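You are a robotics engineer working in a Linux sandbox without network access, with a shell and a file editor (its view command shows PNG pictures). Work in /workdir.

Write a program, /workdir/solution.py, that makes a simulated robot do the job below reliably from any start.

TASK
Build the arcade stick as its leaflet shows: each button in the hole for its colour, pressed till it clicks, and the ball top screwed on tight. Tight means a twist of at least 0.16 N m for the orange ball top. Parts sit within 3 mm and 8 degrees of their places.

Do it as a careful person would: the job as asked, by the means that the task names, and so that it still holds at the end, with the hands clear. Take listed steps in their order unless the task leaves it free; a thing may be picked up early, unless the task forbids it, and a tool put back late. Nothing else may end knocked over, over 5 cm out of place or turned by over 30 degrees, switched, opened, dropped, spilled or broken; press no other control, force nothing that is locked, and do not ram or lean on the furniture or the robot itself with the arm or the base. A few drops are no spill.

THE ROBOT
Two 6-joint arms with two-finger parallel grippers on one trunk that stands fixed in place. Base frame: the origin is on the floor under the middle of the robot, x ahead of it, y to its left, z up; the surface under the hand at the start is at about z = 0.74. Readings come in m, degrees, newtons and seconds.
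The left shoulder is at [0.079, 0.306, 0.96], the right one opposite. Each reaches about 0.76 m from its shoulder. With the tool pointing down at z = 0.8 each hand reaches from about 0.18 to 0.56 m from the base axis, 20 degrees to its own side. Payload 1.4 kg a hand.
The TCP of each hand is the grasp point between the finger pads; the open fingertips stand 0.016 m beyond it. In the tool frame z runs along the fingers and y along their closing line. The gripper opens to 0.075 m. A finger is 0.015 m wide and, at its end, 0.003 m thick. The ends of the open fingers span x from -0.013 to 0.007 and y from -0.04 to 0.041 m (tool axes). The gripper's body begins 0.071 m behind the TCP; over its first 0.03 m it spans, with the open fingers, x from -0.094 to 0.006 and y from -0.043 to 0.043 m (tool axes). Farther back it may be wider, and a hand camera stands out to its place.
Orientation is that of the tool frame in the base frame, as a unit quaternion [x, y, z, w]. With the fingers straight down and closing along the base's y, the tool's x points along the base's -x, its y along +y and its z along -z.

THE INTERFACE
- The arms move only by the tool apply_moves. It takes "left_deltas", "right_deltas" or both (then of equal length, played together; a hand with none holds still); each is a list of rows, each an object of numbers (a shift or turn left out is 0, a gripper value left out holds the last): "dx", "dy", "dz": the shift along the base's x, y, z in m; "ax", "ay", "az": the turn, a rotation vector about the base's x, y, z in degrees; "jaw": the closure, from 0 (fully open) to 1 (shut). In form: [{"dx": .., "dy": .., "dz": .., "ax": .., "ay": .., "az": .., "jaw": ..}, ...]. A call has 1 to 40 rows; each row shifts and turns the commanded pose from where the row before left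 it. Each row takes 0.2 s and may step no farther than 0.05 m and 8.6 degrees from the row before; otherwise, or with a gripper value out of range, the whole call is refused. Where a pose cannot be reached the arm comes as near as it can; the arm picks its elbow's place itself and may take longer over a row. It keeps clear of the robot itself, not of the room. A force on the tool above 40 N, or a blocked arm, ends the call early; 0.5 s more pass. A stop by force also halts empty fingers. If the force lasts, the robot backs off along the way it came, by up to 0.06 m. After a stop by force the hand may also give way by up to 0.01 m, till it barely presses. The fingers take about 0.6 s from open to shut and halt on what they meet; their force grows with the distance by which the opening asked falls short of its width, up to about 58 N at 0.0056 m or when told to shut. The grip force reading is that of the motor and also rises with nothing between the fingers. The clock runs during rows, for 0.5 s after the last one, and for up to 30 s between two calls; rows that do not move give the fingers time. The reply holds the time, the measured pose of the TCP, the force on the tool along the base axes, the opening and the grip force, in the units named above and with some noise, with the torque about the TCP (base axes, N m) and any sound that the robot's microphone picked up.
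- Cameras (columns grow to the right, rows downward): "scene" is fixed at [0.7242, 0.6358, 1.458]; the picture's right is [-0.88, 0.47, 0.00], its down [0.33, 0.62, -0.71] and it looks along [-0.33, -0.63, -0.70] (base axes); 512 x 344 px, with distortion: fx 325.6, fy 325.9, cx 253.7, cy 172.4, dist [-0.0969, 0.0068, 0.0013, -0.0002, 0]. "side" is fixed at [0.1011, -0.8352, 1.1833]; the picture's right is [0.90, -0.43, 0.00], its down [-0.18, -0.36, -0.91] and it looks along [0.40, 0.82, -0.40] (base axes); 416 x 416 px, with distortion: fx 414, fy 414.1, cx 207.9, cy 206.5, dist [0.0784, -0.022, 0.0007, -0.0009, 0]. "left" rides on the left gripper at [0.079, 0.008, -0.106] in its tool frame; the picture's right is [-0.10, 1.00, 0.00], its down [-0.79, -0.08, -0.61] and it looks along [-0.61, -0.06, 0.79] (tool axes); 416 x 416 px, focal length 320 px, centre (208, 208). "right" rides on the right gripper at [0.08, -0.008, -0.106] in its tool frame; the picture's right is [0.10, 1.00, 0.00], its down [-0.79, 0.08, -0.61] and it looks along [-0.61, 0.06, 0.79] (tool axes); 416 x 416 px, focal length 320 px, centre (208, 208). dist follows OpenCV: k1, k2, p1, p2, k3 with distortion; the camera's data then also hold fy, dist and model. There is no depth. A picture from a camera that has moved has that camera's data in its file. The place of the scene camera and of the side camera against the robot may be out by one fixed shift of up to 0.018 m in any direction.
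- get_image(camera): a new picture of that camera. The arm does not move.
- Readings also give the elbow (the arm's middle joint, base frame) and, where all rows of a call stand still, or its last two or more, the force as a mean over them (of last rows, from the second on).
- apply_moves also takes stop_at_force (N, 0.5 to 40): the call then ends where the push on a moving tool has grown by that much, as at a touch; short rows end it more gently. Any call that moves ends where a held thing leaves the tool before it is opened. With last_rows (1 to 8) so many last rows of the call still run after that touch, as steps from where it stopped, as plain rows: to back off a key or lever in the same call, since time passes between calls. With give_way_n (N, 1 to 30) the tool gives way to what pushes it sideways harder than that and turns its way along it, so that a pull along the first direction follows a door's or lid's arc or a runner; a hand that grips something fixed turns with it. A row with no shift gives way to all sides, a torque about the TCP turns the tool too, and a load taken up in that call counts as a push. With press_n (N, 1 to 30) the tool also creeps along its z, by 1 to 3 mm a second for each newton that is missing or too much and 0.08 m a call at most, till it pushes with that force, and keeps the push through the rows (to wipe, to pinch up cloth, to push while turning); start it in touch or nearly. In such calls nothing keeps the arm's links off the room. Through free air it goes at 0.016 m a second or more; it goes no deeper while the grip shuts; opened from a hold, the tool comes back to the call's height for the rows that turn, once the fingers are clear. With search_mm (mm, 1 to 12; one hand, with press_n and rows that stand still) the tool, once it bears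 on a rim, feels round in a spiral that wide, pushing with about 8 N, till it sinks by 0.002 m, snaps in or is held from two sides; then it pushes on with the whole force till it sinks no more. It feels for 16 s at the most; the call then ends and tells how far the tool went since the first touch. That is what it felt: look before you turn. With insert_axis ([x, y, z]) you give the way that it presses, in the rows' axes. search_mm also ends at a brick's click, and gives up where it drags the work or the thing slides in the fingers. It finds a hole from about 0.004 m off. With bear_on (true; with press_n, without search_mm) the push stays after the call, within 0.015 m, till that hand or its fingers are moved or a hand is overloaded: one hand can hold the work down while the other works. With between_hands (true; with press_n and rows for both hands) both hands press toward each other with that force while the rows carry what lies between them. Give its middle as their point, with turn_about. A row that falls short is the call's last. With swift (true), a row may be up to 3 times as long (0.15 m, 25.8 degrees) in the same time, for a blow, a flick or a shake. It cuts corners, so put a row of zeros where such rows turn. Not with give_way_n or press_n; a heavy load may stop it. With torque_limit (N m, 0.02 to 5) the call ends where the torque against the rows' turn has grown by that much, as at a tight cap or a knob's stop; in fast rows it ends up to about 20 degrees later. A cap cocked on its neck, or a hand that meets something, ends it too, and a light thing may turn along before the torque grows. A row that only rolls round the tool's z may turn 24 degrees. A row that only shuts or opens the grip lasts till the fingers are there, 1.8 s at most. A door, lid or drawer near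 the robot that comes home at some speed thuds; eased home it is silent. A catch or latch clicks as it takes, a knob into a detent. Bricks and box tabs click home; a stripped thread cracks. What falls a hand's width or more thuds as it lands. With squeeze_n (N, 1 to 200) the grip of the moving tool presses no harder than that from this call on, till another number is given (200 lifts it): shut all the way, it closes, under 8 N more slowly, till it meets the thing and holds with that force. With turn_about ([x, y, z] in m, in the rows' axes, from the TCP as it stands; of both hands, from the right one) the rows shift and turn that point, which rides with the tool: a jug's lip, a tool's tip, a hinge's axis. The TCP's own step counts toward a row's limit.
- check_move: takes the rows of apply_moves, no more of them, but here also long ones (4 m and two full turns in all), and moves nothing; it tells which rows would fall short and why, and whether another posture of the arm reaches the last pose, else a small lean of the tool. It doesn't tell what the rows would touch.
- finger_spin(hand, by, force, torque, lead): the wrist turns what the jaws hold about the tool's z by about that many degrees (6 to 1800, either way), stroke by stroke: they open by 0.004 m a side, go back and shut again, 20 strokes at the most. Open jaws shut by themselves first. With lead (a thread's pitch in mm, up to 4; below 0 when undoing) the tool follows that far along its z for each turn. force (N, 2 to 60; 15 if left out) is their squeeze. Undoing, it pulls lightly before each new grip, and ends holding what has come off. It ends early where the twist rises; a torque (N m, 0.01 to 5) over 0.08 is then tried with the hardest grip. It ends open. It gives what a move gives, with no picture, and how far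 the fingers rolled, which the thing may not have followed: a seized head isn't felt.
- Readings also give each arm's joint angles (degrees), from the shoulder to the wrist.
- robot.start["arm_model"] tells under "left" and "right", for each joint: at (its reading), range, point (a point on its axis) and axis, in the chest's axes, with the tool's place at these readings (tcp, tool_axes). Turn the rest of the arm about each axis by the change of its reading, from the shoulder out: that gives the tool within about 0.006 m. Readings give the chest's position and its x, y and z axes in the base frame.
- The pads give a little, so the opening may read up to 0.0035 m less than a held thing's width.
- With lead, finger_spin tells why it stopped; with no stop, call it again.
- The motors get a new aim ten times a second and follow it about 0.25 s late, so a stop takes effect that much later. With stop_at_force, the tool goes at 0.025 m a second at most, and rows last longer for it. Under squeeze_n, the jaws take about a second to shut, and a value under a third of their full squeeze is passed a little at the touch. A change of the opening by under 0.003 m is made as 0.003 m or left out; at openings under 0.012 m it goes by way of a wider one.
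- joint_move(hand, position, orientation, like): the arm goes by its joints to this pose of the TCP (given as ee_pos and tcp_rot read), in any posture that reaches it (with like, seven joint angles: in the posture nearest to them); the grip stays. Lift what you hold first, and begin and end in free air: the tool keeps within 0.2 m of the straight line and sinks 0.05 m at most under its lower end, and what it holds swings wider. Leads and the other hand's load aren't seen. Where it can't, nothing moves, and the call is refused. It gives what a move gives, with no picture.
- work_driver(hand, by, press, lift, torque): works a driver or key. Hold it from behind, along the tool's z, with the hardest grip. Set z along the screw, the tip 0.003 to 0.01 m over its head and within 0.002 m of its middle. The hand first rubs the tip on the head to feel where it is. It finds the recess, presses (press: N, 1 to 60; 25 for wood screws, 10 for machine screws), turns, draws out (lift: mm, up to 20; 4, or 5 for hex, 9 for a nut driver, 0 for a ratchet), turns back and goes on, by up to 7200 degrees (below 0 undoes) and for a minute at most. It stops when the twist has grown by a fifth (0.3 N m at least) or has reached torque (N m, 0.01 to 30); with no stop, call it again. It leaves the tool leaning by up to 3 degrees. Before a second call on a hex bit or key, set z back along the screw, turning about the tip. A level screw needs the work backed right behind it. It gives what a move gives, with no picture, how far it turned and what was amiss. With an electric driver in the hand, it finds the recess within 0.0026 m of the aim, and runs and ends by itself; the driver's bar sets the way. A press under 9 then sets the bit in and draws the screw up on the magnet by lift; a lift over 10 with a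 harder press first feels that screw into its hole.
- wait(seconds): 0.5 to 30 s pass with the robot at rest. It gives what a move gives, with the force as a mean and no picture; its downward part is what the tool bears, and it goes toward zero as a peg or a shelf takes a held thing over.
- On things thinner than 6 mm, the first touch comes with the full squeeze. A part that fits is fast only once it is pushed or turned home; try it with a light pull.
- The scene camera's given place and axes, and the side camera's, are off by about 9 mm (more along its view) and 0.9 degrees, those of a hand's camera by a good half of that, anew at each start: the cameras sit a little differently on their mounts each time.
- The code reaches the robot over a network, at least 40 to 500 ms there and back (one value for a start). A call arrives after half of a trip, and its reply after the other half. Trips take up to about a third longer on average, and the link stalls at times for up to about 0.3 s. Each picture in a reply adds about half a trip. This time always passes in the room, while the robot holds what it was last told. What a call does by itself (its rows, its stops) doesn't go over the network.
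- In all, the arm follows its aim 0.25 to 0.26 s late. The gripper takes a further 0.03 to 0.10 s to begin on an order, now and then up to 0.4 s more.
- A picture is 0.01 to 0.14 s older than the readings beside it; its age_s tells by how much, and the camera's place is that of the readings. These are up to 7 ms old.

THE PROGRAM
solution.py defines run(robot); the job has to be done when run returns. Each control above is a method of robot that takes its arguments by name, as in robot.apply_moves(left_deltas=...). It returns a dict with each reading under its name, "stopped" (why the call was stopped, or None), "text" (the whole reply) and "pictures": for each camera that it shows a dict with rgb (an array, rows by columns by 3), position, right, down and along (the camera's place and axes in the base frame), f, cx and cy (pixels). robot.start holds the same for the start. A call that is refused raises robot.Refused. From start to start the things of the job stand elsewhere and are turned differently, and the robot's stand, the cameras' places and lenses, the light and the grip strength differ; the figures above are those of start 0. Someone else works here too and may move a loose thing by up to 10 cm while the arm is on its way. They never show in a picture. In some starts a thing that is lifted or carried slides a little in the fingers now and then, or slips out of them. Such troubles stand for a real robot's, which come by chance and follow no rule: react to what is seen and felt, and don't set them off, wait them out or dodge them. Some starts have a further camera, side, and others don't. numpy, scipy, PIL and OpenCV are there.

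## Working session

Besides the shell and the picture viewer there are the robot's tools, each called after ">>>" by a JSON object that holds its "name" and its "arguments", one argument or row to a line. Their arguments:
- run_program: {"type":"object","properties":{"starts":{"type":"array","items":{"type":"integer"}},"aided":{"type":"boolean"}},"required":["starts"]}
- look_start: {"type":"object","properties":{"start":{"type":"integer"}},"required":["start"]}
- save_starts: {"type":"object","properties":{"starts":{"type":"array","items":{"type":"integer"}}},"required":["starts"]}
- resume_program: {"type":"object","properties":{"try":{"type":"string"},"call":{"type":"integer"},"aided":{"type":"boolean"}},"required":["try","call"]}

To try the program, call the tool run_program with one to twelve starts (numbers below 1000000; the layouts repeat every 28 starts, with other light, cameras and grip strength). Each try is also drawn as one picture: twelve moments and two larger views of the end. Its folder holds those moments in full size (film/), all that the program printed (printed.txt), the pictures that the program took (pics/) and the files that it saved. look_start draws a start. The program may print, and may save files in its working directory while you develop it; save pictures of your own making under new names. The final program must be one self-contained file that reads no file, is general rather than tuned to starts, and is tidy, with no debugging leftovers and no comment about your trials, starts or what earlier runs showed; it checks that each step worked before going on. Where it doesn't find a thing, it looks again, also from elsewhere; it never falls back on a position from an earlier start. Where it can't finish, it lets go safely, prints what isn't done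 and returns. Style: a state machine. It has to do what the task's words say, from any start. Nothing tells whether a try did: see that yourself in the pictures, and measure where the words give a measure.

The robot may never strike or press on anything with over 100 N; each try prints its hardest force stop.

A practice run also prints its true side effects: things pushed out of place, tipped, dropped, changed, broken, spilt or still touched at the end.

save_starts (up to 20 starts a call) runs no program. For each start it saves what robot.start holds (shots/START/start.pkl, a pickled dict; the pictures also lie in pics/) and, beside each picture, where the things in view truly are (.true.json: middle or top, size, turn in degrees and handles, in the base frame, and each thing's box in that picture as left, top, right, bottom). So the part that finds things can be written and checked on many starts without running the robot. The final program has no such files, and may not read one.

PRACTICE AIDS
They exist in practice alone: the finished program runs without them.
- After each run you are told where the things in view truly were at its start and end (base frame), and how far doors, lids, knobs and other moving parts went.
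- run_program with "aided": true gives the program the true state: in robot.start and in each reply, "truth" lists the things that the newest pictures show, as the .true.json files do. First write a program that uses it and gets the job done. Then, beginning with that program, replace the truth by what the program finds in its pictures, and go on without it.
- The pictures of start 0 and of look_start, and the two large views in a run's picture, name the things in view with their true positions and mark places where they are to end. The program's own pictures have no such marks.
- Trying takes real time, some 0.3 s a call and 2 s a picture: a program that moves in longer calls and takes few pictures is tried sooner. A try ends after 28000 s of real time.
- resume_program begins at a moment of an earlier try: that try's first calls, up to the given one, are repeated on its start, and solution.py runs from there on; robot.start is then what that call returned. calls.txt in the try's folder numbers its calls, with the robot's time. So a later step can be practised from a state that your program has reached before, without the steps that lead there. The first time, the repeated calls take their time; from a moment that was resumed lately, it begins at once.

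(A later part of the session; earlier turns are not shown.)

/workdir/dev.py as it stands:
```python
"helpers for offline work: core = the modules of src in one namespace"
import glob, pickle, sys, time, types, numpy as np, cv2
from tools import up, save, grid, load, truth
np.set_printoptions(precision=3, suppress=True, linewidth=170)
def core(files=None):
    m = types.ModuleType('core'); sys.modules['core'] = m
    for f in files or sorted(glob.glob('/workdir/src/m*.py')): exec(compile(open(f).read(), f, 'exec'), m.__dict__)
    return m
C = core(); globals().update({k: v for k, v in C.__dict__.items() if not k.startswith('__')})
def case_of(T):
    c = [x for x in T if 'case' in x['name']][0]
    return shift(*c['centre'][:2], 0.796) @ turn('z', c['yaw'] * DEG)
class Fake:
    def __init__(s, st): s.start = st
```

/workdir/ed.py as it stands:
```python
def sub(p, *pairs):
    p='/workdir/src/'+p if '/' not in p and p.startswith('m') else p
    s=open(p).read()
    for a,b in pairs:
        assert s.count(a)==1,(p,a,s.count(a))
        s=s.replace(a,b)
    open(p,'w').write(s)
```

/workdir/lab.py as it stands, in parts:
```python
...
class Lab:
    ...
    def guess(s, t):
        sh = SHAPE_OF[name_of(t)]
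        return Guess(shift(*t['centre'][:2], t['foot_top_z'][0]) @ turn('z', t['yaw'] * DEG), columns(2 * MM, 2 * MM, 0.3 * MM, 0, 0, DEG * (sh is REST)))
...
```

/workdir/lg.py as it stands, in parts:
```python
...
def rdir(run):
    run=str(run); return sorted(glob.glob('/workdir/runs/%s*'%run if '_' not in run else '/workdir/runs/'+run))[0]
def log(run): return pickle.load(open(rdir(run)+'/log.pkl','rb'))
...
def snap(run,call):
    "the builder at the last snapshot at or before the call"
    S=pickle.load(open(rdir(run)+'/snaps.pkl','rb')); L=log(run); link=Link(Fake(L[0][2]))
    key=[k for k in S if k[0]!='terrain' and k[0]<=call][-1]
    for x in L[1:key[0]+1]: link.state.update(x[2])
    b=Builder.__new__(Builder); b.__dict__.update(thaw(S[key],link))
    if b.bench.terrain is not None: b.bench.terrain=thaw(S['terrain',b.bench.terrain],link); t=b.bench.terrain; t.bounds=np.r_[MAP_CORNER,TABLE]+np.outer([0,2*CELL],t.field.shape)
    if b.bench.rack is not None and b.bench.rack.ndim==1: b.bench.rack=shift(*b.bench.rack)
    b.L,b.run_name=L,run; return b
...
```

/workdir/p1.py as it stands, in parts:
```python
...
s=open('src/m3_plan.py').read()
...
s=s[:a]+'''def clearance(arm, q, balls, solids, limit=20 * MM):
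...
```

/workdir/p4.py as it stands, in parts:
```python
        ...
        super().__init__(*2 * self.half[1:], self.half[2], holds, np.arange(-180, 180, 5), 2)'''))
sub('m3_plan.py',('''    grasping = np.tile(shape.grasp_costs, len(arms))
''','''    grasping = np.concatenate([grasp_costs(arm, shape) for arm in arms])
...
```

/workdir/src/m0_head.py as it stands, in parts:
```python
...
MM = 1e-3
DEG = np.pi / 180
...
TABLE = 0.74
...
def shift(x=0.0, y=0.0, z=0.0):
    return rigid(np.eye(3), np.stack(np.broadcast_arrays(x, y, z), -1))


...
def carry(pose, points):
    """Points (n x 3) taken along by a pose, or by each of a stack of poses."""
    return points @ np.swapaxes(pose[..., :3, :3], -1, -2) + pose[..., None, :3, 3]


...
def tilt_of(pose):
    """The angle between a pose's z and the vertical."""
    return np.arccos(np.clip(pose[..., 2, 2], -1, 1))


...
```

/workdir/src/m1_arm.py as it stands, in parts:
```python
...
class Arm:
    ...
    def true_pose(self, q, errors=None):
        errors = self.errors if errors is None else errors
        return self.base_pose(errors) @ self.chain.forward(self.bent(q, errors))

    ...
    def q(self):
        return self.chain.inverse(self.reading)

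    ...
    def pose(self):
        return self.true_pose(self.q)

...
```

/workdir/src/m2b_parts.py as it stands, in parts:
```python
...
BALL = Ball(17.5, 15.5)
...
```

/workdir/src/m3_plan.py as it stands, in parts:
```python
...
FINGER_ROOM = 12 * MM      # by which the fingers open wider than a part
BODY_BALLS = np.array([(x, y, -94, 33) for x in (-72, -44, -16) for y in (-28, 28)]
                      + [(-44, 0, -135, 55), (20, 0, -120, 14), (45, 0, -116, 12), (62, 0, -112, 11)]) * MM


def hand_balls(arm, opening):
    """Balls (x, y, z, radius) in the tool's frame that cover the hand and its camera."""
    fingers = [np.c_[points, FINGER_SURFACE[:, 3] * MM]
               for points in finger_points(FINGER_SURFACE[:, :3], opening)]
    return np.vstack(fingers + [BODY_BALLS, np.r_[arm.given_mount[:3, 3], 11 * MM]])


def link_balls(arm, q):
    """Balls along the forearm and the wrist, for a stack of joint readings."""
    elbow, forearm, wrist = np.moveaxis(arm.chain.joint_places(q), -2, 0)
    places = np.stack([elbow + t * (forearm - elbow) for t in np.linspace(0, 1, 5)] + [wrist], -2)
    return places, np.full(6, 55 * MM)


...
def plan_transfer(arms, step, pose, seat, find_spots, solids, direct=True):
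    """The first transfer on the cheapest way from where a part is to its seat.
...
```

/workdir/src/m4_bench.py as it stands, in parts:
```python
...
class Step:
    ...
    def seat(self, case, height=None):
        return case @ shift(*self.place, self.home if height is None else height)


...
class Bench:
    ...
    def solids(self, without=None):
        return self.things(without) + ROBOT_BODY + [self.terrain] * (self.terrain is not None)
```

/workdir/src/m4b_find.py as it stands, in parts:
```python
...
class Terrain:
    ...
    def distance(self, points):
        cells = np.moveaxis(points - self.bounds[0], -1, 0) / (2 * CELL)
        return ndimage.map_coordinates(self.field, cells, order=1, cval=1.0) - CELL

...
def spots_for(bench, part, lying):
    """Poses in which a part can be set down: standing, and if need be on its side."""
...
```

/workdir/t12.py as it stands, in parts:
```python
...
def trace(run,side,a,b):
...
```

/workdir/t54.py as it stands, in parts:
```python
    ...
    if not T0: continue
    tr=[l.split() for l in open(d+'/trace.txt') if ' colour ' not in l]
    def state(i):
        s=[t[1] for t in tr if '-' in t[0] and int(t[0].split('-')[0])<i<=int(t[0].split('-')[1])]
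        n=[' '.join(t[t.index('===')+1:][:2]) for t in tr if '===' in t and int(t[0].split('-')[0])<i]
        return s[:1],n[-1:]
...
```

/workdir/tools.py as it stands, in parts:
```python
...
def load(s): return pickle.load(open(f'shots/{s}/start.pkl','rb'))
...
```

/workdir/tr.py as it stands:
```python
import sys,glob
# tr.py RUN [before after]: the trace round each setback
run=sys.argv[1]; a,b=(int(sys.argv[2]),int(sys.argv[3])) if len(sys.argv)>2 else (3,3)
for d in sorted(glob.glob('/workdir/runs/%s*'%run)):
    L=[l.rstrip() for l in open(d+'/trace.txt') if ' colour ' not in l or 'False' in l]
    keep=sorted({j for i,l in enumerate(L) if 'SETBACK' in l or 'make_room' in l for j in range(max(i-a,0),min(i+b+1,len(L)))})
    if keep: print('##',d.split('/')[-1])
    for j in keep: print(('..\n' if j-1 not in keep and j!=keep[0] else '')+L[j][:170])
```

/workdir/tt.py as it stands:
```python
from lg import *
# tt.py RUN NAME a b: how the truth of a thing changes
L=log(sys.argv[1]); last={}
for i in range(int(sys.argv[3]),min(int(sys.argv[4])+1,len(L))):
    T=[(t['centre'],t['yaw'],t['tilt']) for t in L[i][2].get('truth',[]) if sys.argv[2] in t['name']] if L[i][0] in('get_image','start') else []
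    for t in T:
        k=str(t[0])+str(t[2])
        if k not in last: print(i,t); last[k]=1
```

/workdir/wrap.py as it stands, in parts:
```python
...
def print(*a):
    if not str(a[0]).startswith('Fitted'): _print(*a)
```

View /workdir/v/a.png

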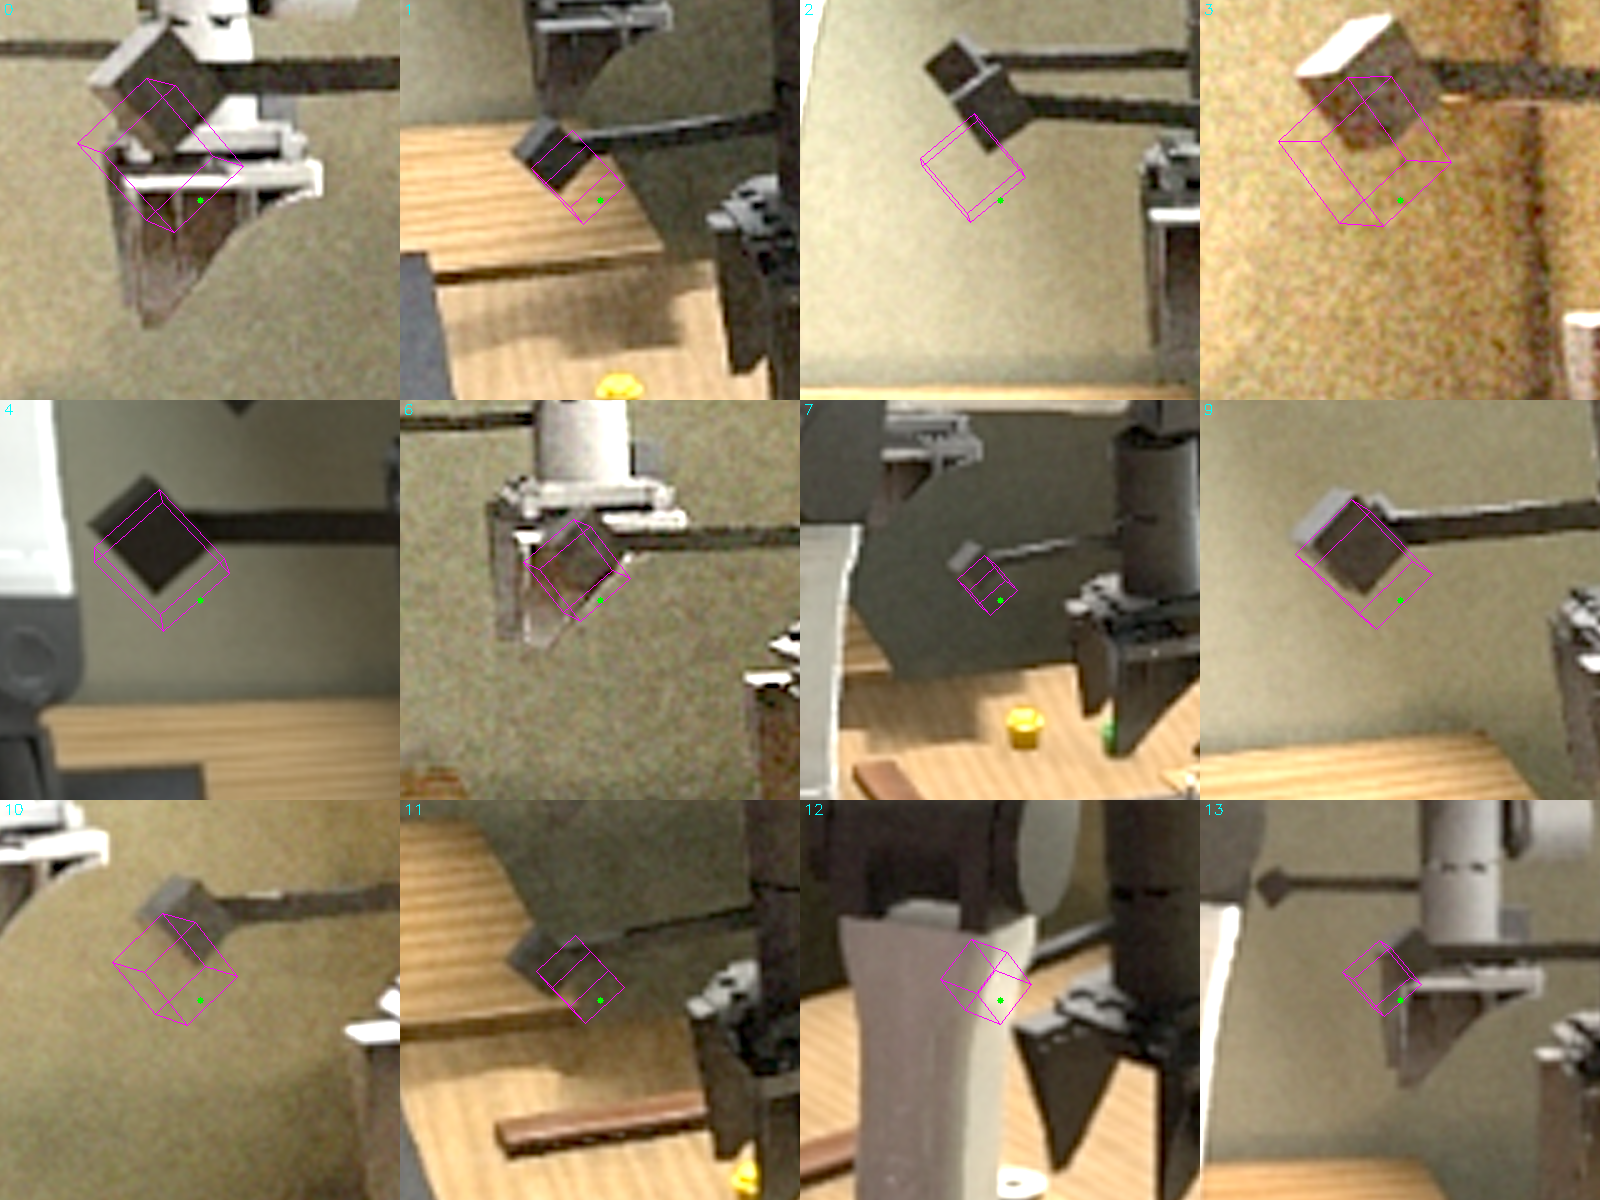

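```bash
cd /workdir; cat ed.py; python3 - <<'E'
from ed import sub
sub('m3_plan.py',
("""BODY_BALLS = np.array([(x, y, -94, 33) for x in (-72, -44, -16) for y in (-28, 28)]
                      + [(-44, 0, -135, 55), (20, 0, -120, 14), (45, 0, -116, 12), (62, 0, -112, 11)]) * MM
""","""BODY_BALLS = np.array([(x, y, -94, 33) for x in (-72, -44, -16) for y in (-28, 28)]
                      + [(-44, 0, -135, 55)] + [(x, 0, -125, 12) for x in (22, 44, 66)]) * MM
HOUSING = shift(z=-24 * MM)      # the camera's body is behind its lens
"""),
("""    return np.vstack(fingers + [BODY_BALLS, np.r_[arm.given_mount[:3, 3], 11 * MM]])
""","""    lens, housing = arm.given_mount[:3, 3], (arm.given_mount @ HOUSING)[:3, 3]
    return np.vstack(fingers + [BODY_BALLS, np.r_[lens, 6 * MM], np.r_[housing, 16 * MM]])
"""))
E
cat > t56.py <<'E'
from lg import *
# replan the hard plans of earlier runs
seen=set()
for d in sorted(sum((glob.glob('/workdir/runs/%s*'%r) for r in sys.argv[1:]),[]))[::-1]:
    run=d.split('/')[-1]; lay=int(run.split('start')[1])%28
    if lay in seen: continue
    seen.add(lay); S=pickle.load(open(d+'/snaps.pkl','rb'))
    for l in open(d+'/trace.txt'):
        t=l.split()
        if len(t)>8 and t[1]=='plan' and 'cost' in t:
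            cost,lean=float(t[t.index('cost')+1]),float(t[t.index('lean')+1]); n=int(t[0].split('-')[0])
            if lean<45 and cost<11: continue
            b=snap(run,n)
            if not b.part: continue
            bench,step,part=b.bench,b.step,b.part; tilt=tilt_of(part.guess.pose)
            T=plan_transfer(b.arms, step, part.guess.pose, step.seat(bench.case, step.release), lambda: spots_for(bench, part, lying=tilt > 100 * DEG), bench.solids(part), direct=part.shape is not BALL or tilt < DEG)
            print(lay,run,n,step.name,'old',cost,lean,t[-1],'new %.1f %.0f'%(T.cost,180-tilt_of(T.take)/DEG),T.spot is None,flush=True)
print(sorted(seen))
E
timeout 560 python3 t56.py 035 034 033 032 031
```

```text
def sub(p, *pairs):
    p='/workdir/src/'+p if '/' not in p and p.startswith('m') else p
    s=open(p).read()
    for a,b in pairs:
        assert s.count(a)==1,(p,a,s.count(a))
        s=s.replace(a,b)
    open(p,'w').write(s)
13 035_start69 170 yellow button old 20.7 50.0 direct new 20.7 50 True
13 035_start69 321 blue button old 30.4 45.0 spot new 30.4 45 False
13 035_start69 376 blue button old 12.0 32.0 direct new 12.0 32 True
13 035_start69 453 shaft cover old 8.7 52.0 spot new 8.7 52 False
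13 035_start69 495 dust washer old 12.1 30.0 direct new 12.1 30 True
13 035_start69 524 ball top old 12.8 50.0 spot new 12.8 50 False
13 035_start69 648 palm rest old 18.2 0.0 spot new 18.2 0 False
5 035_start61 522 palm rest old 14.5 20.0 direct new 14.5 20 True
27 035_start55 407 dust washer old 24.2 52.0 direct new 24.2 52 True
27 035_start55 481 ball top old 20.7 37.0 spot new 20.7 37 False
27 035_start55 505 ball top old 11.8 55.0 spot new 11.8 50 False
27 035_start55 625 palm rest old 20.4 0.0 spot new 20.4 0 False
26 035_start54 388 ball top old 17.5 35.0 direct new 15.3 35 True
26 035_start54 484 palm rest old 11.0 15.0 direct new 11.0 15 True
25 035_start53 94 white button old 9.3 45.0 direct new 9.3 45 True
25 035_start53 436 dust washer old 14.2 35.0 direct new 14.2 35 True
25 035_start53 463 ball top old 19.6 55.0 spot new 27.2 55 False
24 035_start52 151 purple button old 11.0 50.0 direct new 11.0 50 True
24 035_start52 360 yellow button old 11.0 52.0 spot new 11.0 52 False
24 035_start52 432 dust washer old 12.0 30.0 direct new 12.0 30 True
24 035_start52 560 palm rest old 15.6 30.0 direct new 17.4 8 True
23 035_start51 392 shaft cover old 9.1 45.0 spot new 9.0 45 False
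23 035_start51 559 palm rest old 12.7 20.0 direct new 12.7 20 True
21 035_start49 379 ball top old 24.2 14.0 spot new 24.2 14 False
21 035_start49 405 ball top old 11.8 50.0 spot new 11.8 50 False
20 035_start48 377 dust washer old 12.8 35.0 direct new 12.8 35 True
16 035_start44 217 blue button old 10.4 50.0 direct new 10.4 50 True
16 035_start44 420 dust washer old 14.7 20.0 direct new 14.7 20 True
16 035_start44 548 palm rest old 29.8 30.0 spot new 29.8 30 False
16 035_start44 564 palm rest old 11.4 15.0 direct new 11.4 15 True
14 035_start42 341 shaft cover old 20.7 50.0 spot new 20.7 50 False
9 035_start37 212 green button old 20.3 60.0 direct new 24.6 58 True
9 035_start37 442 ball top old 16.4 55.0 spot new 16.7 52 False
4 034_start32 510 palm rest old 18.0 0.0 spot new 18.0 0 False
22 034_start22 417 dust washer old 17.3 40.0 direct new 17.4 40 True
22 034_start22 443 ball top old 16.5 55.0 spot new 20.0 52 False
18 034_start18 384 dust washer old 12.1 30.0 direct new 12.1 30 True
7 033_start7 349 shaft cover old 20.1 35.0 spot new 20.3 38 False
7 033_start7 419 ball top old 21.1 35.0 direct new 16.6 35 True
19 033_start19 198 green button old 9.9 45.0 direct new 9.8 45 True
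19 033_start19 222 blue button old 10.5 50.0 direct new 10.5 50 True
19 033_start19 313 yellow button old 9.8 45.0 direct new 9.8 45 True
19 033_start19 368 dust washer old 27.0 45.0 direct new 23.1 45 True
19 033_start19 494 palm rest old 17.7 30.0 direct new 17.7 30 True
11 033_start11 363 dust washer old 20.9 50.0 direct new 20.9 50 True
11 033_start11 541 palm rest old 12.1 15.0 direct new 12.2 20 True
10 033_start10 484 palm rest old 20.7 10.0 spot new 20.6 10 False
17 031_start17 415 ball top old 14.2 50.0 spot new 14.0 50 False
17 031_start17 537 palm rest old 13.6 6.0 direct new 13.9 6 True
[4, 5, 7, 8, 9, 10, 11, 12, 13, 14, 15, 16, 17, 18, 19, 20, 21, 22, 23, 24, 25, 26, 27]
```

```bash
cd /workdir; cat > t57.py <<'E'
from lg import *
# t57.py RUN a b: the closest ball/solid pairs during calls a..b
run,a,z=sys.argv[1],int(sys.argv[2]),int(sys.argv[3]); b=snap(run,a); L=b.L
for x in L[1:a]: b.link.state.update(x[2])
for i in range(a,z+1):
    b.link.state.update(L[i][2])
    if L[i][0]!='apply_moves': continue
    arm=b.hands['right_deltas' in L[i][1]].arm; q=arm.q
    balls=hand_balls(arm,arm.opening); P=carry(arm.true_pose(q),balls[:,:3]); links,lr=link_balls(arm,q[None])
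    P=np.vstack([P,links[0]]); r=np.r_[balls[:,3],lr]; S=b.bench.solids(b.part)
    D=np.array([s.distance(P)-r for s in S]+[P[:,2]-TABLE-r]); out=[]
    for k in np.argsort(D.min(1))[:3]:
        j=D[k].argmin(); s=S[k] if k<len(S) else 'table'
        out.append('%s ball %d %.1f'%(s if k==len(S) else s.pose[:3,3].round(3) if isinstance(s,Solid) else 'terrain',j-len(P),D[k,j]*1e3))
    print(i,arm.pose[:3,3].round(3),'lean %.0f'%(180-tilt_of(arm.pose)/DEG),L[i][2].get(arm.side+'_wrist_force'),' | '.join(out),(L[i][2].get('stopped') or '')[:50])
E
python3 t57.py 036_start56 185 197; python3 t57.py 036_start56 525 532;  python3 tr.py 036_start59 2 3 | cut -c1-150
```

```text
186 [ 0.41  -0.313  0.83 ] lean 34 [0.0, -0.8, -0.4] [ 0.507 -0.104  0.768] ball -78 47.5 | [ 0.419 -0.382  0.77 ] ball -107 62.9 | [ 0.419 -0.382  0.772] ball -107 64.4 
187 [ 0.393 -0.325  0.805] lean 45 [-0.3, 0.3, 0.3] [ 0.419 -0.382  0.77 ] ball -115 28.0 | [ 0.419 -0.382  0.767] ball -115 29.9 | [ 0.419 -0.382  0.764] ball -115 31.5 
189 [ 0.401 -0.318  0.777] lean 45 [-0.8, 0.8, 1.1] [ 0.419 -0.382  0.764] ball -108 11.3 | [ 0.419 -0.382  0.762] ball -108 11.8 | [ 0.419 -0.382  0.77 ] ball -102 13.7 
191 [ 0.407 -0.312  0.768] lean 46 [-8.9, -0.3, 18.3] table ball -17 9.5 | [ 0.419 -0.382  0.764] ball -95 9.5 | [ 0.419 -0.382  0.762] ball -101 10.5 
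193 [ 0.408 -0.313  0.769] lean 47 [-16.6, -1.4, 34.2] table ball -17 8.6 | [ 0.419 -0.382  0.764] ball -95 8.9 | [ 0.419 -0.382  0.762] ball -101 9.4 
195 [ 0.407 -0.312  0.772] lean 47 [-1.0, -1.1, 2.4] [ 0.419 -0.382  0.764] ball -101 10.4 | [ 0.419 -0.382  0.762] ball -101 10.4 | table ball -17 10.7 stopped in row 4 (right hand): the force on the to
196 [ 0.407 -0.312  0.771] lean 46 [0.1, -1.1, 0.9] [ 0.419 -0.382  0.764] ball -101 9.9 | [ 0.419 -0.382  0.762] ball -101 9.9 | table ball -17 10.5 
197 [ 0.408 -0.313  0.77 ] lean 46 [0.2, -0.1, 0.1] [ 0.419 -0.382  0.762] ball -101 2.1 | [ 0.419 -0.382  0.764] ball -101 2.2 | [ 0.419 -0.382  0.77 ] ball -95 4.0 
526 [0.486 0.151 0.777] lean 55 [0.0, -0.3, 0.3] [0.436 0.281 0.749] ball -7 -1.0 | table ball -7 16.3 | [0.581 0.176 0.755] ball -135 57.6 
528 [0.492 0.147 0.768] lean 55 [-4.6, 2.2, 11.4] [0.436 0.281 0.749] ball -7 -9.9 | table ball -7 7.4 | [0.581 0.176 0.755] ball -135 51.2 
530 [0.493 0.145 0.767] lean 55 [-7.1, 0.5, 20.4] [0.436 0.281 0.749] ball -7 -11.5 | table ball -7 5.7 | [0.581 0.176 0.755] ball -135 50.8 
532 [0.493 0.145 0.765] lean 54 [-7.8, 1.4, 27.8] [0.436 0.281 0.749] ball -7 -12.2 | table ball -7 5.1 | [0.581 0.176 0.755] ball -135 50.9 
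## 036_start59
192-192 plan 2s  right cost 2.5 lean 0 direct
192-201 pick 5s 0.78/0.8 0.80/1.4 0.76/0.8
201-203 bring 1s  SETBACK the right arm dropped
203-206 recover 1s
206-209 reassess 2s
210    colour green False [-0.04  0.04] -0.57
..
225-229 study 4s 0.63/2.0 0.70/1.1 0.63/2.0 0.70/1.1 0.39/3.3 0.42/1.1
229-229 plan 3s  right cost 10.7 lean 32 direct
229-244 pick 7s 0.61/0.5 0.59/2.3 0.57/0.8 0.55/1.0 0.52/0.5 0.52/0.6 SETBACK the fingers have missed the green button
244-247 recover 1s
247-249 reassess 2s
250    colour green False [0.   0.07] -1.00
..
264-268 study 4s 0.29/2.2 0.40/1.3 0.27/3.1 0.58/2.6 0.57/1.3 0.31/2.9
268-268 plan 9s  right cost 14.9 lean 40 direct
268-279 pick 6s 0.60/0.2 0.54/1.8 0.50/1.5 0.53/2.2 0.29/3.8 SETBACK the right arm stopped in row 4 (right hand): the arm was blocked (hand on somethi
279-282 recover 1s
282-285 reassess 2s
285-285 choose 0s  === green button
..
311-311 plan 1s  right cost 2.4 lean 0 direct
311-320 pick 5s 0.68/0.4 0.67/1.3 0.61/1.1
320-322 bring 1s  SETBACK the right arm dropped
322-325 recover 1s
325-328 reassess 1s
329    colour blue False [-0.04  0.08] -1.03
..
557-557 plan 2s  left cost 6.2 lean 5 direct
557-568 pick 5s 0.91/0.2 0.93/1.3 0.92/0.3 0.91/1.1
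568-570 bring 1s  SETBACK the left arm dropped
570-573 recover 1s
573-578 reassess 4s
579    colour white False [-0.03  0.05] -0.01
..
751-751 plan 0s  left cost 10.9 lean 15 direct
751-760 pick 4s 0.82/1.0 0.81/1.4 0.77/1.3
760-762 bring 1s  SETBACK the left arm dropped
762-765 recover 1s
765-769 reassess 2s
770    colour brown False [-0.02  0.03] 0.67
```

```bash
cd /workdir; python3 lg.py calls 036_start56 185 197 | cut -c1-150; python3 tt.py 036_start56 'red arc' 150 230;  python3 tt.py 036_start56 'green arc' 150 230; python3 lg.py pics 036_start56 183 200; cat src/m2b_parts.py
```

```text
185 get_image
186 r 40 d [-55.3  18.   13.9] jaw 0.39 p [ 410.1 -310.1  830.2] F [0.0, -0.8, -0.4] Tz 0.01 w 45.9
187 r 13 d [-18.9  -9.5 -24.7]  p [ 392.7 -321.2  805.9] F [-0.3, 0.3, 0.3] Tz -0.02 w 45.9
188 get_image
189 r 12 d [  8.3   8.7 -29.8]  p [ 400.6 -314.   777.4] F [-0.8, 0.8, 1.1] Tz -0.03 w 45.9
190 get_image
191 r 8 d [  5.5   6.1 -18.7]  p [ 406.2 -308.   769.2] F [-8.9, -0.3, 18.3] Tz -0.85 w 45.6
192 get_image
193 r 5 d [ -0.2   1.4 -11.1]  p [ 407.6 -309.2  770.1] F [-16.6, -1.4, 34.2] Tz -1.29 w 45.1
194 get_image
195 r 6 d [ -1.5   2.6 -12.7]  p [ 406.7 -308.4  772.5] F [-1.0, -1.1, 2.4] Tz -0.09 w 45.7 stops so far: 1, the hardest at 43 N stopped in row 4 (rig
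196 r 1 d [0. 0. 0.]  p [ 407.  -308.8  772.1] F [0.1, -1.1, 0.9] Tz -0.02 w 45.9 stops so far: 1, the hardest at 43 N
197 r 1 d [0. 0. 0.] jaw 0.23 p [ 408.1 -309.6  770.7] F [0.2, -0.1, 0.1] Tz -0.01 w 58.0 stops so far: 1, the hardest at 43 N
151 ([0.357, -0.301, 0.756], 46.0, 0)
151 ([0.512, -0.377, 0.756], -20.0, 0)
166 ([0.415, -0.304, 0.756], -11.0, 180)
214 ([0.339, -0.059, 0.803], 152.0, 82)
220 ([0.329, -0.042, 0.756], 38.0, 83)
151 ([0.417, -0.379, 0.756], -136.0, 0)
151 ([0.295, 0.099, 0.756], -25.0, 0)
201 ([0.425, -0.385, 0.756], -136.0, 0)
# -- the parts; each has its origin in the middle of its foot, and z up

INNER_WEIGHT = 0.3      # of an edge within a part's outline, which shade may wipe out


class Shape:
    """What the parts' shapes share: how they can be held, and which poses of them look alike."""

    stands, lies = (0.0,), ()      # the tilts at which it rests on an end, and on its side
    slants = np.zeros(1)           # by which the pads may be out of level as they take it

    def __init__(self, width, height, grip, holds, pitches, spins, reversible=False):
        """A hold is: a place along the part's x, its x and z in the tool's frame (all mm), and a cost."""
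        self.width, self.height, self.middle, self.reversible = width, height, grip * UP, reversible
        self.grasps = np.array([tool_pose([along * MM, 0, grip], 0, pitch) @ shift(-x * MM, 0, -z * MM)
                                for along, x, z, _ in holds for pitch in pitches * DEG])
        self.grasp_costs = np.repeat([hold[-1] for hold in holds], len(pitches))
        self.head = self           # what shows of it once it is fitted
        self.likes = turn('z', np.linspace(0, 2 * np.pi, spins, endpoint=False))
        if reversible:
            self.likes = np.vstack([self.likes, shift(z=height) @ turn('y', np.pi) @ self.likes])

    def resting(self, pose, level):
        """The pose, raised or lowered till the part lies on that level."""
        return shift(z=level - carry(pose, self.hull())[..., 2].min(-1)) @ pose


class Turned(Shape):
    """A part that is round about its z, given by its outline (radius, height; mm) from the foot up."""

    faces = (1, 1, 0)              # the axes that span the directions in which pads can lie on it

    def __init__(self, outline, grip, bore=0.0, smooth=()):
        self.outline, self.bore = np.array(outline, float) * MM, bore * MM
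        self.radius, height = self.outline.max(0)
        holds = [(0, 0, 9, 0), (0, 0, 12, 2), (0, 0, 14.5, 5), (0, 5, 15, 9)]
        pitches = np.r_[-180:180:5, 52.5, 57, 58.5, 61.5, 63]
        super().__init__(2 * self.radius, height, grip * MM, holds, pitches, 24, reversible=bore > 0)
        rims = [circle(r, z, max(int(r * 2.4 / MM), 24))
                for r, z in [*self.outline, (self.bore, 0), (self.bore, height)] if r > MM]
        sharp = np.concatenate([np.full(len(rim), k not in smooth) for k, rim in enumerate(rims)])
        self.rims = np.vstack(rims), unit(np.cross(UP, np.vstack(rims))), sharp

    def solids(self, pose):
        return [drum(pose, max(r0, r1), z0, z1)
                for (r0, z0), (r1, z1) in zip(self.outline, self.outline[1:]) if z1 - z0 > MM / 2]

    def hull(self):
        return np.vstack([circle(r, z, 16) for r, z in self.outline])

    def blocks(self, points, directions):
        """Whether the part lies in the way from each point along its direction."""
        way = points[:, None] + directions[:, None] * np.geomspace(0.7, 45, 30)[:, None] * MM
        radius, heights = length(way[..., :2]), self.outline[:, 1]
        outer = np.interp(way[..., 2], heights + 1e-9 * np.arange(len(heights)), self.outline[:, 0],
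                          left=0, right=0)
        return ((radius < outer - 0.05 * MM) & (radius > self.bore + 0.05 * MM)).any(1)

    def edges(self, eye):
        """Points, tangents and weights of the edges seen from a place in the part's frame."""
        points, tangents, sharp = self.rims
        for (r0, z0), (r1, z1) in zip(self.outline, self.outline[1:]):
            if r0 == r1 and z1 - z0 > 3 * MM and length(eye[:2]) > 1.5 * r0:
                heights = np.linspace(z0 + MM, z1 - MM, int((z1 - z0) / (2 * MM)))
                angles = bearing(eye) + np.array([-1, 1]) * np.arccos(r0 / length(eye[:2]))
                sides = np.array([(r0 * np.cos(a), r0 * np.sin(a), z) for a in angles for z in heights])
                points, tangents = np.vstack([points, sides]), np.vstack([tangents, 0 * sides + UP])
                sharp = np.r_[sharp, np.ones(len(sides), bool)]
        toward = unit(eye - points)
        inner = self.blocks(points, -toward)
        seen = ~self.blocks(points, toward) & (sharp | ~inner)
        return points[seen], tangents[seen], np.where(inner, INNER_WEIGHT, 1)[seen]


class Ball(Turned):
    """A ball with a flat round its threaded hole."""

    faces = (1, 1, 1)

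    def __init__(self, radius, middle):
        angles = np.r_[np.arcsin(-middle / radius), np.arange(-45, 91, 15) * DEG]
        super().__init__(np.c_[radius * np.cos(angles), middle + radius * np.sin(angles)], middle)

    def edges(self, eye):
        toward = eye - self.middle
        sine = self.radius / length(toward)
        frame = Rotation.align_vectors([toward], [UP])[0].as_matrix()
        limb = circle(self.radius * np.sqrt(1 - sine ** 2), self.radius * sine, 60)
        return limb @ frame.T + self.middle, unit(np.cross(UP, limb)) @ frame.T, np.ones(60)


class Bar(Shape):
    """A block that is held across its y, given by its sizes and the rounding of its top (mm)."""

    faces, slants = (0, 1, 0), np.array([0, -3, 3, -6, 6]) * DEG

    def __init__(self, sizes, rounding):
        self.half, self.rounding = np.array(sizes) * MM / 2, rounding * MM
        holds = [(along, 0, 12, (along / 30) ** 2) for along in range(-90, 91, 15)]
        super().__init__(*2 * self.half[1:], self.half[2], holds, np.arange(-180, 180, 5), 2)

    def solids(self, pose):
        return [Solid(pose @ shift(z=self.half[2]), tuple(self.half))]

    def hull(self):
        x, y, z = self.half
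        return np.array(list(itertools.product(np.linspace(-x, x, 12), (-y, y), (0, 2 * z))))

    def edges(self, eye):
        """Only the outline: the rounded edges within it do not show."""
        points, tangents, eye = [], [], eye - self.half[2] * UP
        for axis, across in enumerate(([1, 2], [0, 2], [0, 1])):
            count = int(np.clip(self.half[axis] / (1.5 * MM), 4, 40))
            for signs in itertools.product((-1, 1), repeat=2):
                rounding = self.rounding * (axis == 2 or signs[1] > 0)
                middle = (self.half[across] - rounding) * signs
                toward = (eye[across] - middle) @ [1, 1j]
                angles = np.angle(toward) + np.array([-1, 1]) * np.arccos(min(rounding / abs(toward), 1))
                normals = np.c_[np.cos(angles), np.sin(angles)]
                for normal in normals[(normals * signs > 0).all(1)]:
                    line = np.zeros((count, 3))
                    line[:, across] = middle + rounding * normal
                    line[:, axis] = np.linspace(-1, 1, count) * (self.half[axis] - self.rounding)
                    points.append(line + self.half[2] * UP)
                    tangents.append(np.tile(np.eye(3)[axis], (count, 1)))
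        points = np.vstack(points)
        return points, np.vstack(tangents), np.ones(len(points))


def button_shape(body, flange, cap):
    head = [(flange, 21), (flange, 23.8), (cap, 25.6), (cap, 29.9), (cap / 2, 32.2), (0, 33)]
    shape = Turned([(body, 0), (body, 21)] + head, grip=22.5, smooth=(1, 6))
    shape.head = Turned(head, grip=22.5, smooth=(4,))
    shape.stands, shape.lies = (0.0, np.pi), (np.arctan2(21, flange - body),)
    return shape


BIG_BUTTON = button_shape(14.25, 17.05, 12.55)
SMALL_BUTTON = button_shape(11.5, 13.9, 9.5)
COVER = Turned([(7.05, 0), (7.05, 31.2)], grip=23, bore=4.8)
COVER.lies = (np.pi / 2,)
WASHER = Turned([(21.1, 0), (21.1, 2.5)], grip=1.25, bore=7.8)
BALL = Ball(17.5, 15.5)
REST = Bar((220, 40, 17), 5)

# The washer comes on a board, lying on two rails that run along the board's x.
BOARD = Bar((124, 112, 4), 0.5)
RAILS_HALF, RAILS_HEIGHT, RAILS_PLACE = np.array([16.5, 12]) * MM, 14 * MM, 28 * MM


def edge_field(view):
    """For each pixel, the direction (as a doubled angle) and the clearness of its colour edge."""
    if view.field is None:
        smooth = cv2.GaussianBlur(view.rgb, (0, 0), 0.8)
        across, down = (cv2.Sobel(smooth, cv2.CV_32F, *order) / 8 for order in ((1, 0), (0, 1)))
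        power = (across ** 2 + down ** 2).sum(2)
        floor = 4 * np.median(power) + (0.025 * smooth.mean(2)) ** 2
        field = np.dstack([(across ** 2 - down ** 2).sum(2), 2 * (across * down).sum(2)])
        view.field = field / (power + floor)[..., None]
    return view.field


def seen_edges(view, shape, pose):
    """The part's edges that the view shows: points on the part, pixels, normals and weights."""
    points, tangents, weights = shape.edges(carry(invert(pose), view.eye[None])[0])
    places = carry(pose, points)
    pixels, normals = normals_of(view, places, tangents @ pose[:3, :3].T)
    seen = view.shows(pixels, 2)
    if view.arm:
        local = carry(invert(view.tool), places)
        seen |= ((abs(local[:, 1]) < view.opening / 2 + 2 * MM) & view.shows(pixels, 2, BY_THING)
                 & (pixels[:, 1] < 0.8 * view.size[1]))
    return points[seen], pixels[seen], normals[seen], weights[seen]


def doubled(normals):
    return np.c_[normals[:, 0] ** 2 - normals[:, 1] ** 2, 2 * normals[:, 0] * normals[:, 1]]


def edge_score(view, shape, pose):
    """How well (up to 1) the picture bears out the part's edges."""
    _, pixels, normals, weights = seen_edges(view, shape, pose)
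    if len(pixels) < 8:
        return 0.0
    field = sample(edge_field(view), pixels[None], cv2.INTER_LINEAR)[0]
    return float((field * doubled(normals)).sum(1) @ weights / (weights.sum() + 3))


def lock_on_part(view, shape, guess, draws):
    """Tries poses of a part within the guess; returns those whose edges best meet the picture's."""
    origin, doubt = guess.pose[:3, 3], guess.doubt
    along = unit(origin - view.eye)
    across = doubt[:3] - np.outer(along, along @ doubt[:3])
    spread = np.linalg.norm(across, 2) * view.focal[0] / length(origin - view.eye)
    slide = int(np.clip(3 * spread, 2, 45))
    field = np.pad(edge_field(view), [(slide, slide)] * 2 + [(0, 0)])
    windows = np.lib.stride_tricks.sliding_window_view(field, (2 * slide + 1,) * 2, (0, 1))
    offsets = np.arange(-slide, slide + 1)
    far = 0.008 * (offsets[:, None] ** 2 + offsets ** 2) / max(spread, 1) ** 2
    steps = np.random.default_rng(0).normal(size=(draws, doubt.shape[1])) * 1.2
    steps[0] = 0
    results = []
    for step, pose in zip(steps, displaced(guess.pose, steps @ doubt.T)):
        pose[:3, 3] = origin + along * ((pose[:3, 3] - origin) @ along)
        points, tangents, weights = shape.edges(carry(invert(pose), view.eye[None])[0])
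        pixels, normals = normals_of(view, carry(pose, points), tangents @ pose[:3, :3].T)
        inside = view.frames(pixels, 0)
        if inside.sum() < 8:
            continue
        u, v = np.rint(pixels[inside]).astype(int).T
        pattern = doubled(normals[inside]) * weights[inside, None] / (weights[inside].sum() + 3)
        score = np.einsum('nkij,nk->ij', windows[v, u], pattern.astype(np.float32))
        score = score - far - 0.002 * (step ** 2).sum()
        row, column = np.unravel_index(score.argmax(), score.shape)
        middle = pixels[inside].mean(0)
        old, new = view.rays([middle, middle + [column - slide, row - slide]])
        reach = length(carry(pose, points[inside]) - view.eye).mean()
        results.append((score.max(), shift(*(new - old) * reach) @ pose))
    return [pose for _, pose in sorted(results, key=lambda result: -result[0])[:1 + draws // 15][:3]]


def edge_finder(shape):
    def find_edges(view, pose, reach):
        points, pixels, normals, _ = seen_edges(view, shape, pose)
        if not len(points):
            return Edges(points, pixels, normals, 0)
        offsets = np.arange(-reach - 1.5, reach + 1.51, 0.5)
        values = profiles(view.rgb, pixels, normals, offsets)
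        steps = length(values[:, 4:] - values[:, :-4])
        offsets = offsets[2:-2]
        summit = (steps >= np.roll(steps, 1, 1)) & (steps >= np.roll(steps, -1, 1))
        summit[:, [0, -1]] = False
        best = (steps * summit * np.exp(-0.7 * (offsets / reach) ** 2)).argmax(1)
        _, offset = peaks(steps * (abs(offsets - offsets[best, None]) < 0.6), offsets)
        found = pixels + offset[:, None] * normals
        field = sample(edge_field(view), found[None], cv2.INTER_LINEAR)[0]
        good = summit.any(1) & ((field * doubled(normals)).sum(1) > 0.25)
        return Edges(points[good], found[good], normals[good], len(good))
    return find_edges


def fit_part(view, shape, guess, draws=30, blur=np.zeros((6, 0))):
    """The pose of a part that is expected within the guess, with its edge score.

    The columns of blur are steps by which the camera's own pose makes the part seem off. Besides,
    a part's distance is told by its size, which glare and softness make look a little off.
    """
    size = np.r_[(guess.pose[:3, 3] - view.eye) * 0.2 * MM / max(shape.width, shape.height), 0, 0, 0]
    blur = Guess(guess.pose, size[:, None]).widened(blur).doubt
    starts = lock_on_part(view, shape, guess.widened(blur), draws) or [guess.pose]
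    fits = [fit_model([view], guess, edge_finder(shape), (2.5, 2, 1.5, 1.5), start, blur) for start in starts]
    for fit in fits:
        fit.score = edge_score(view, shape, fit.seen)
    return max(fits, key=lambda fit: fit.merit)
```

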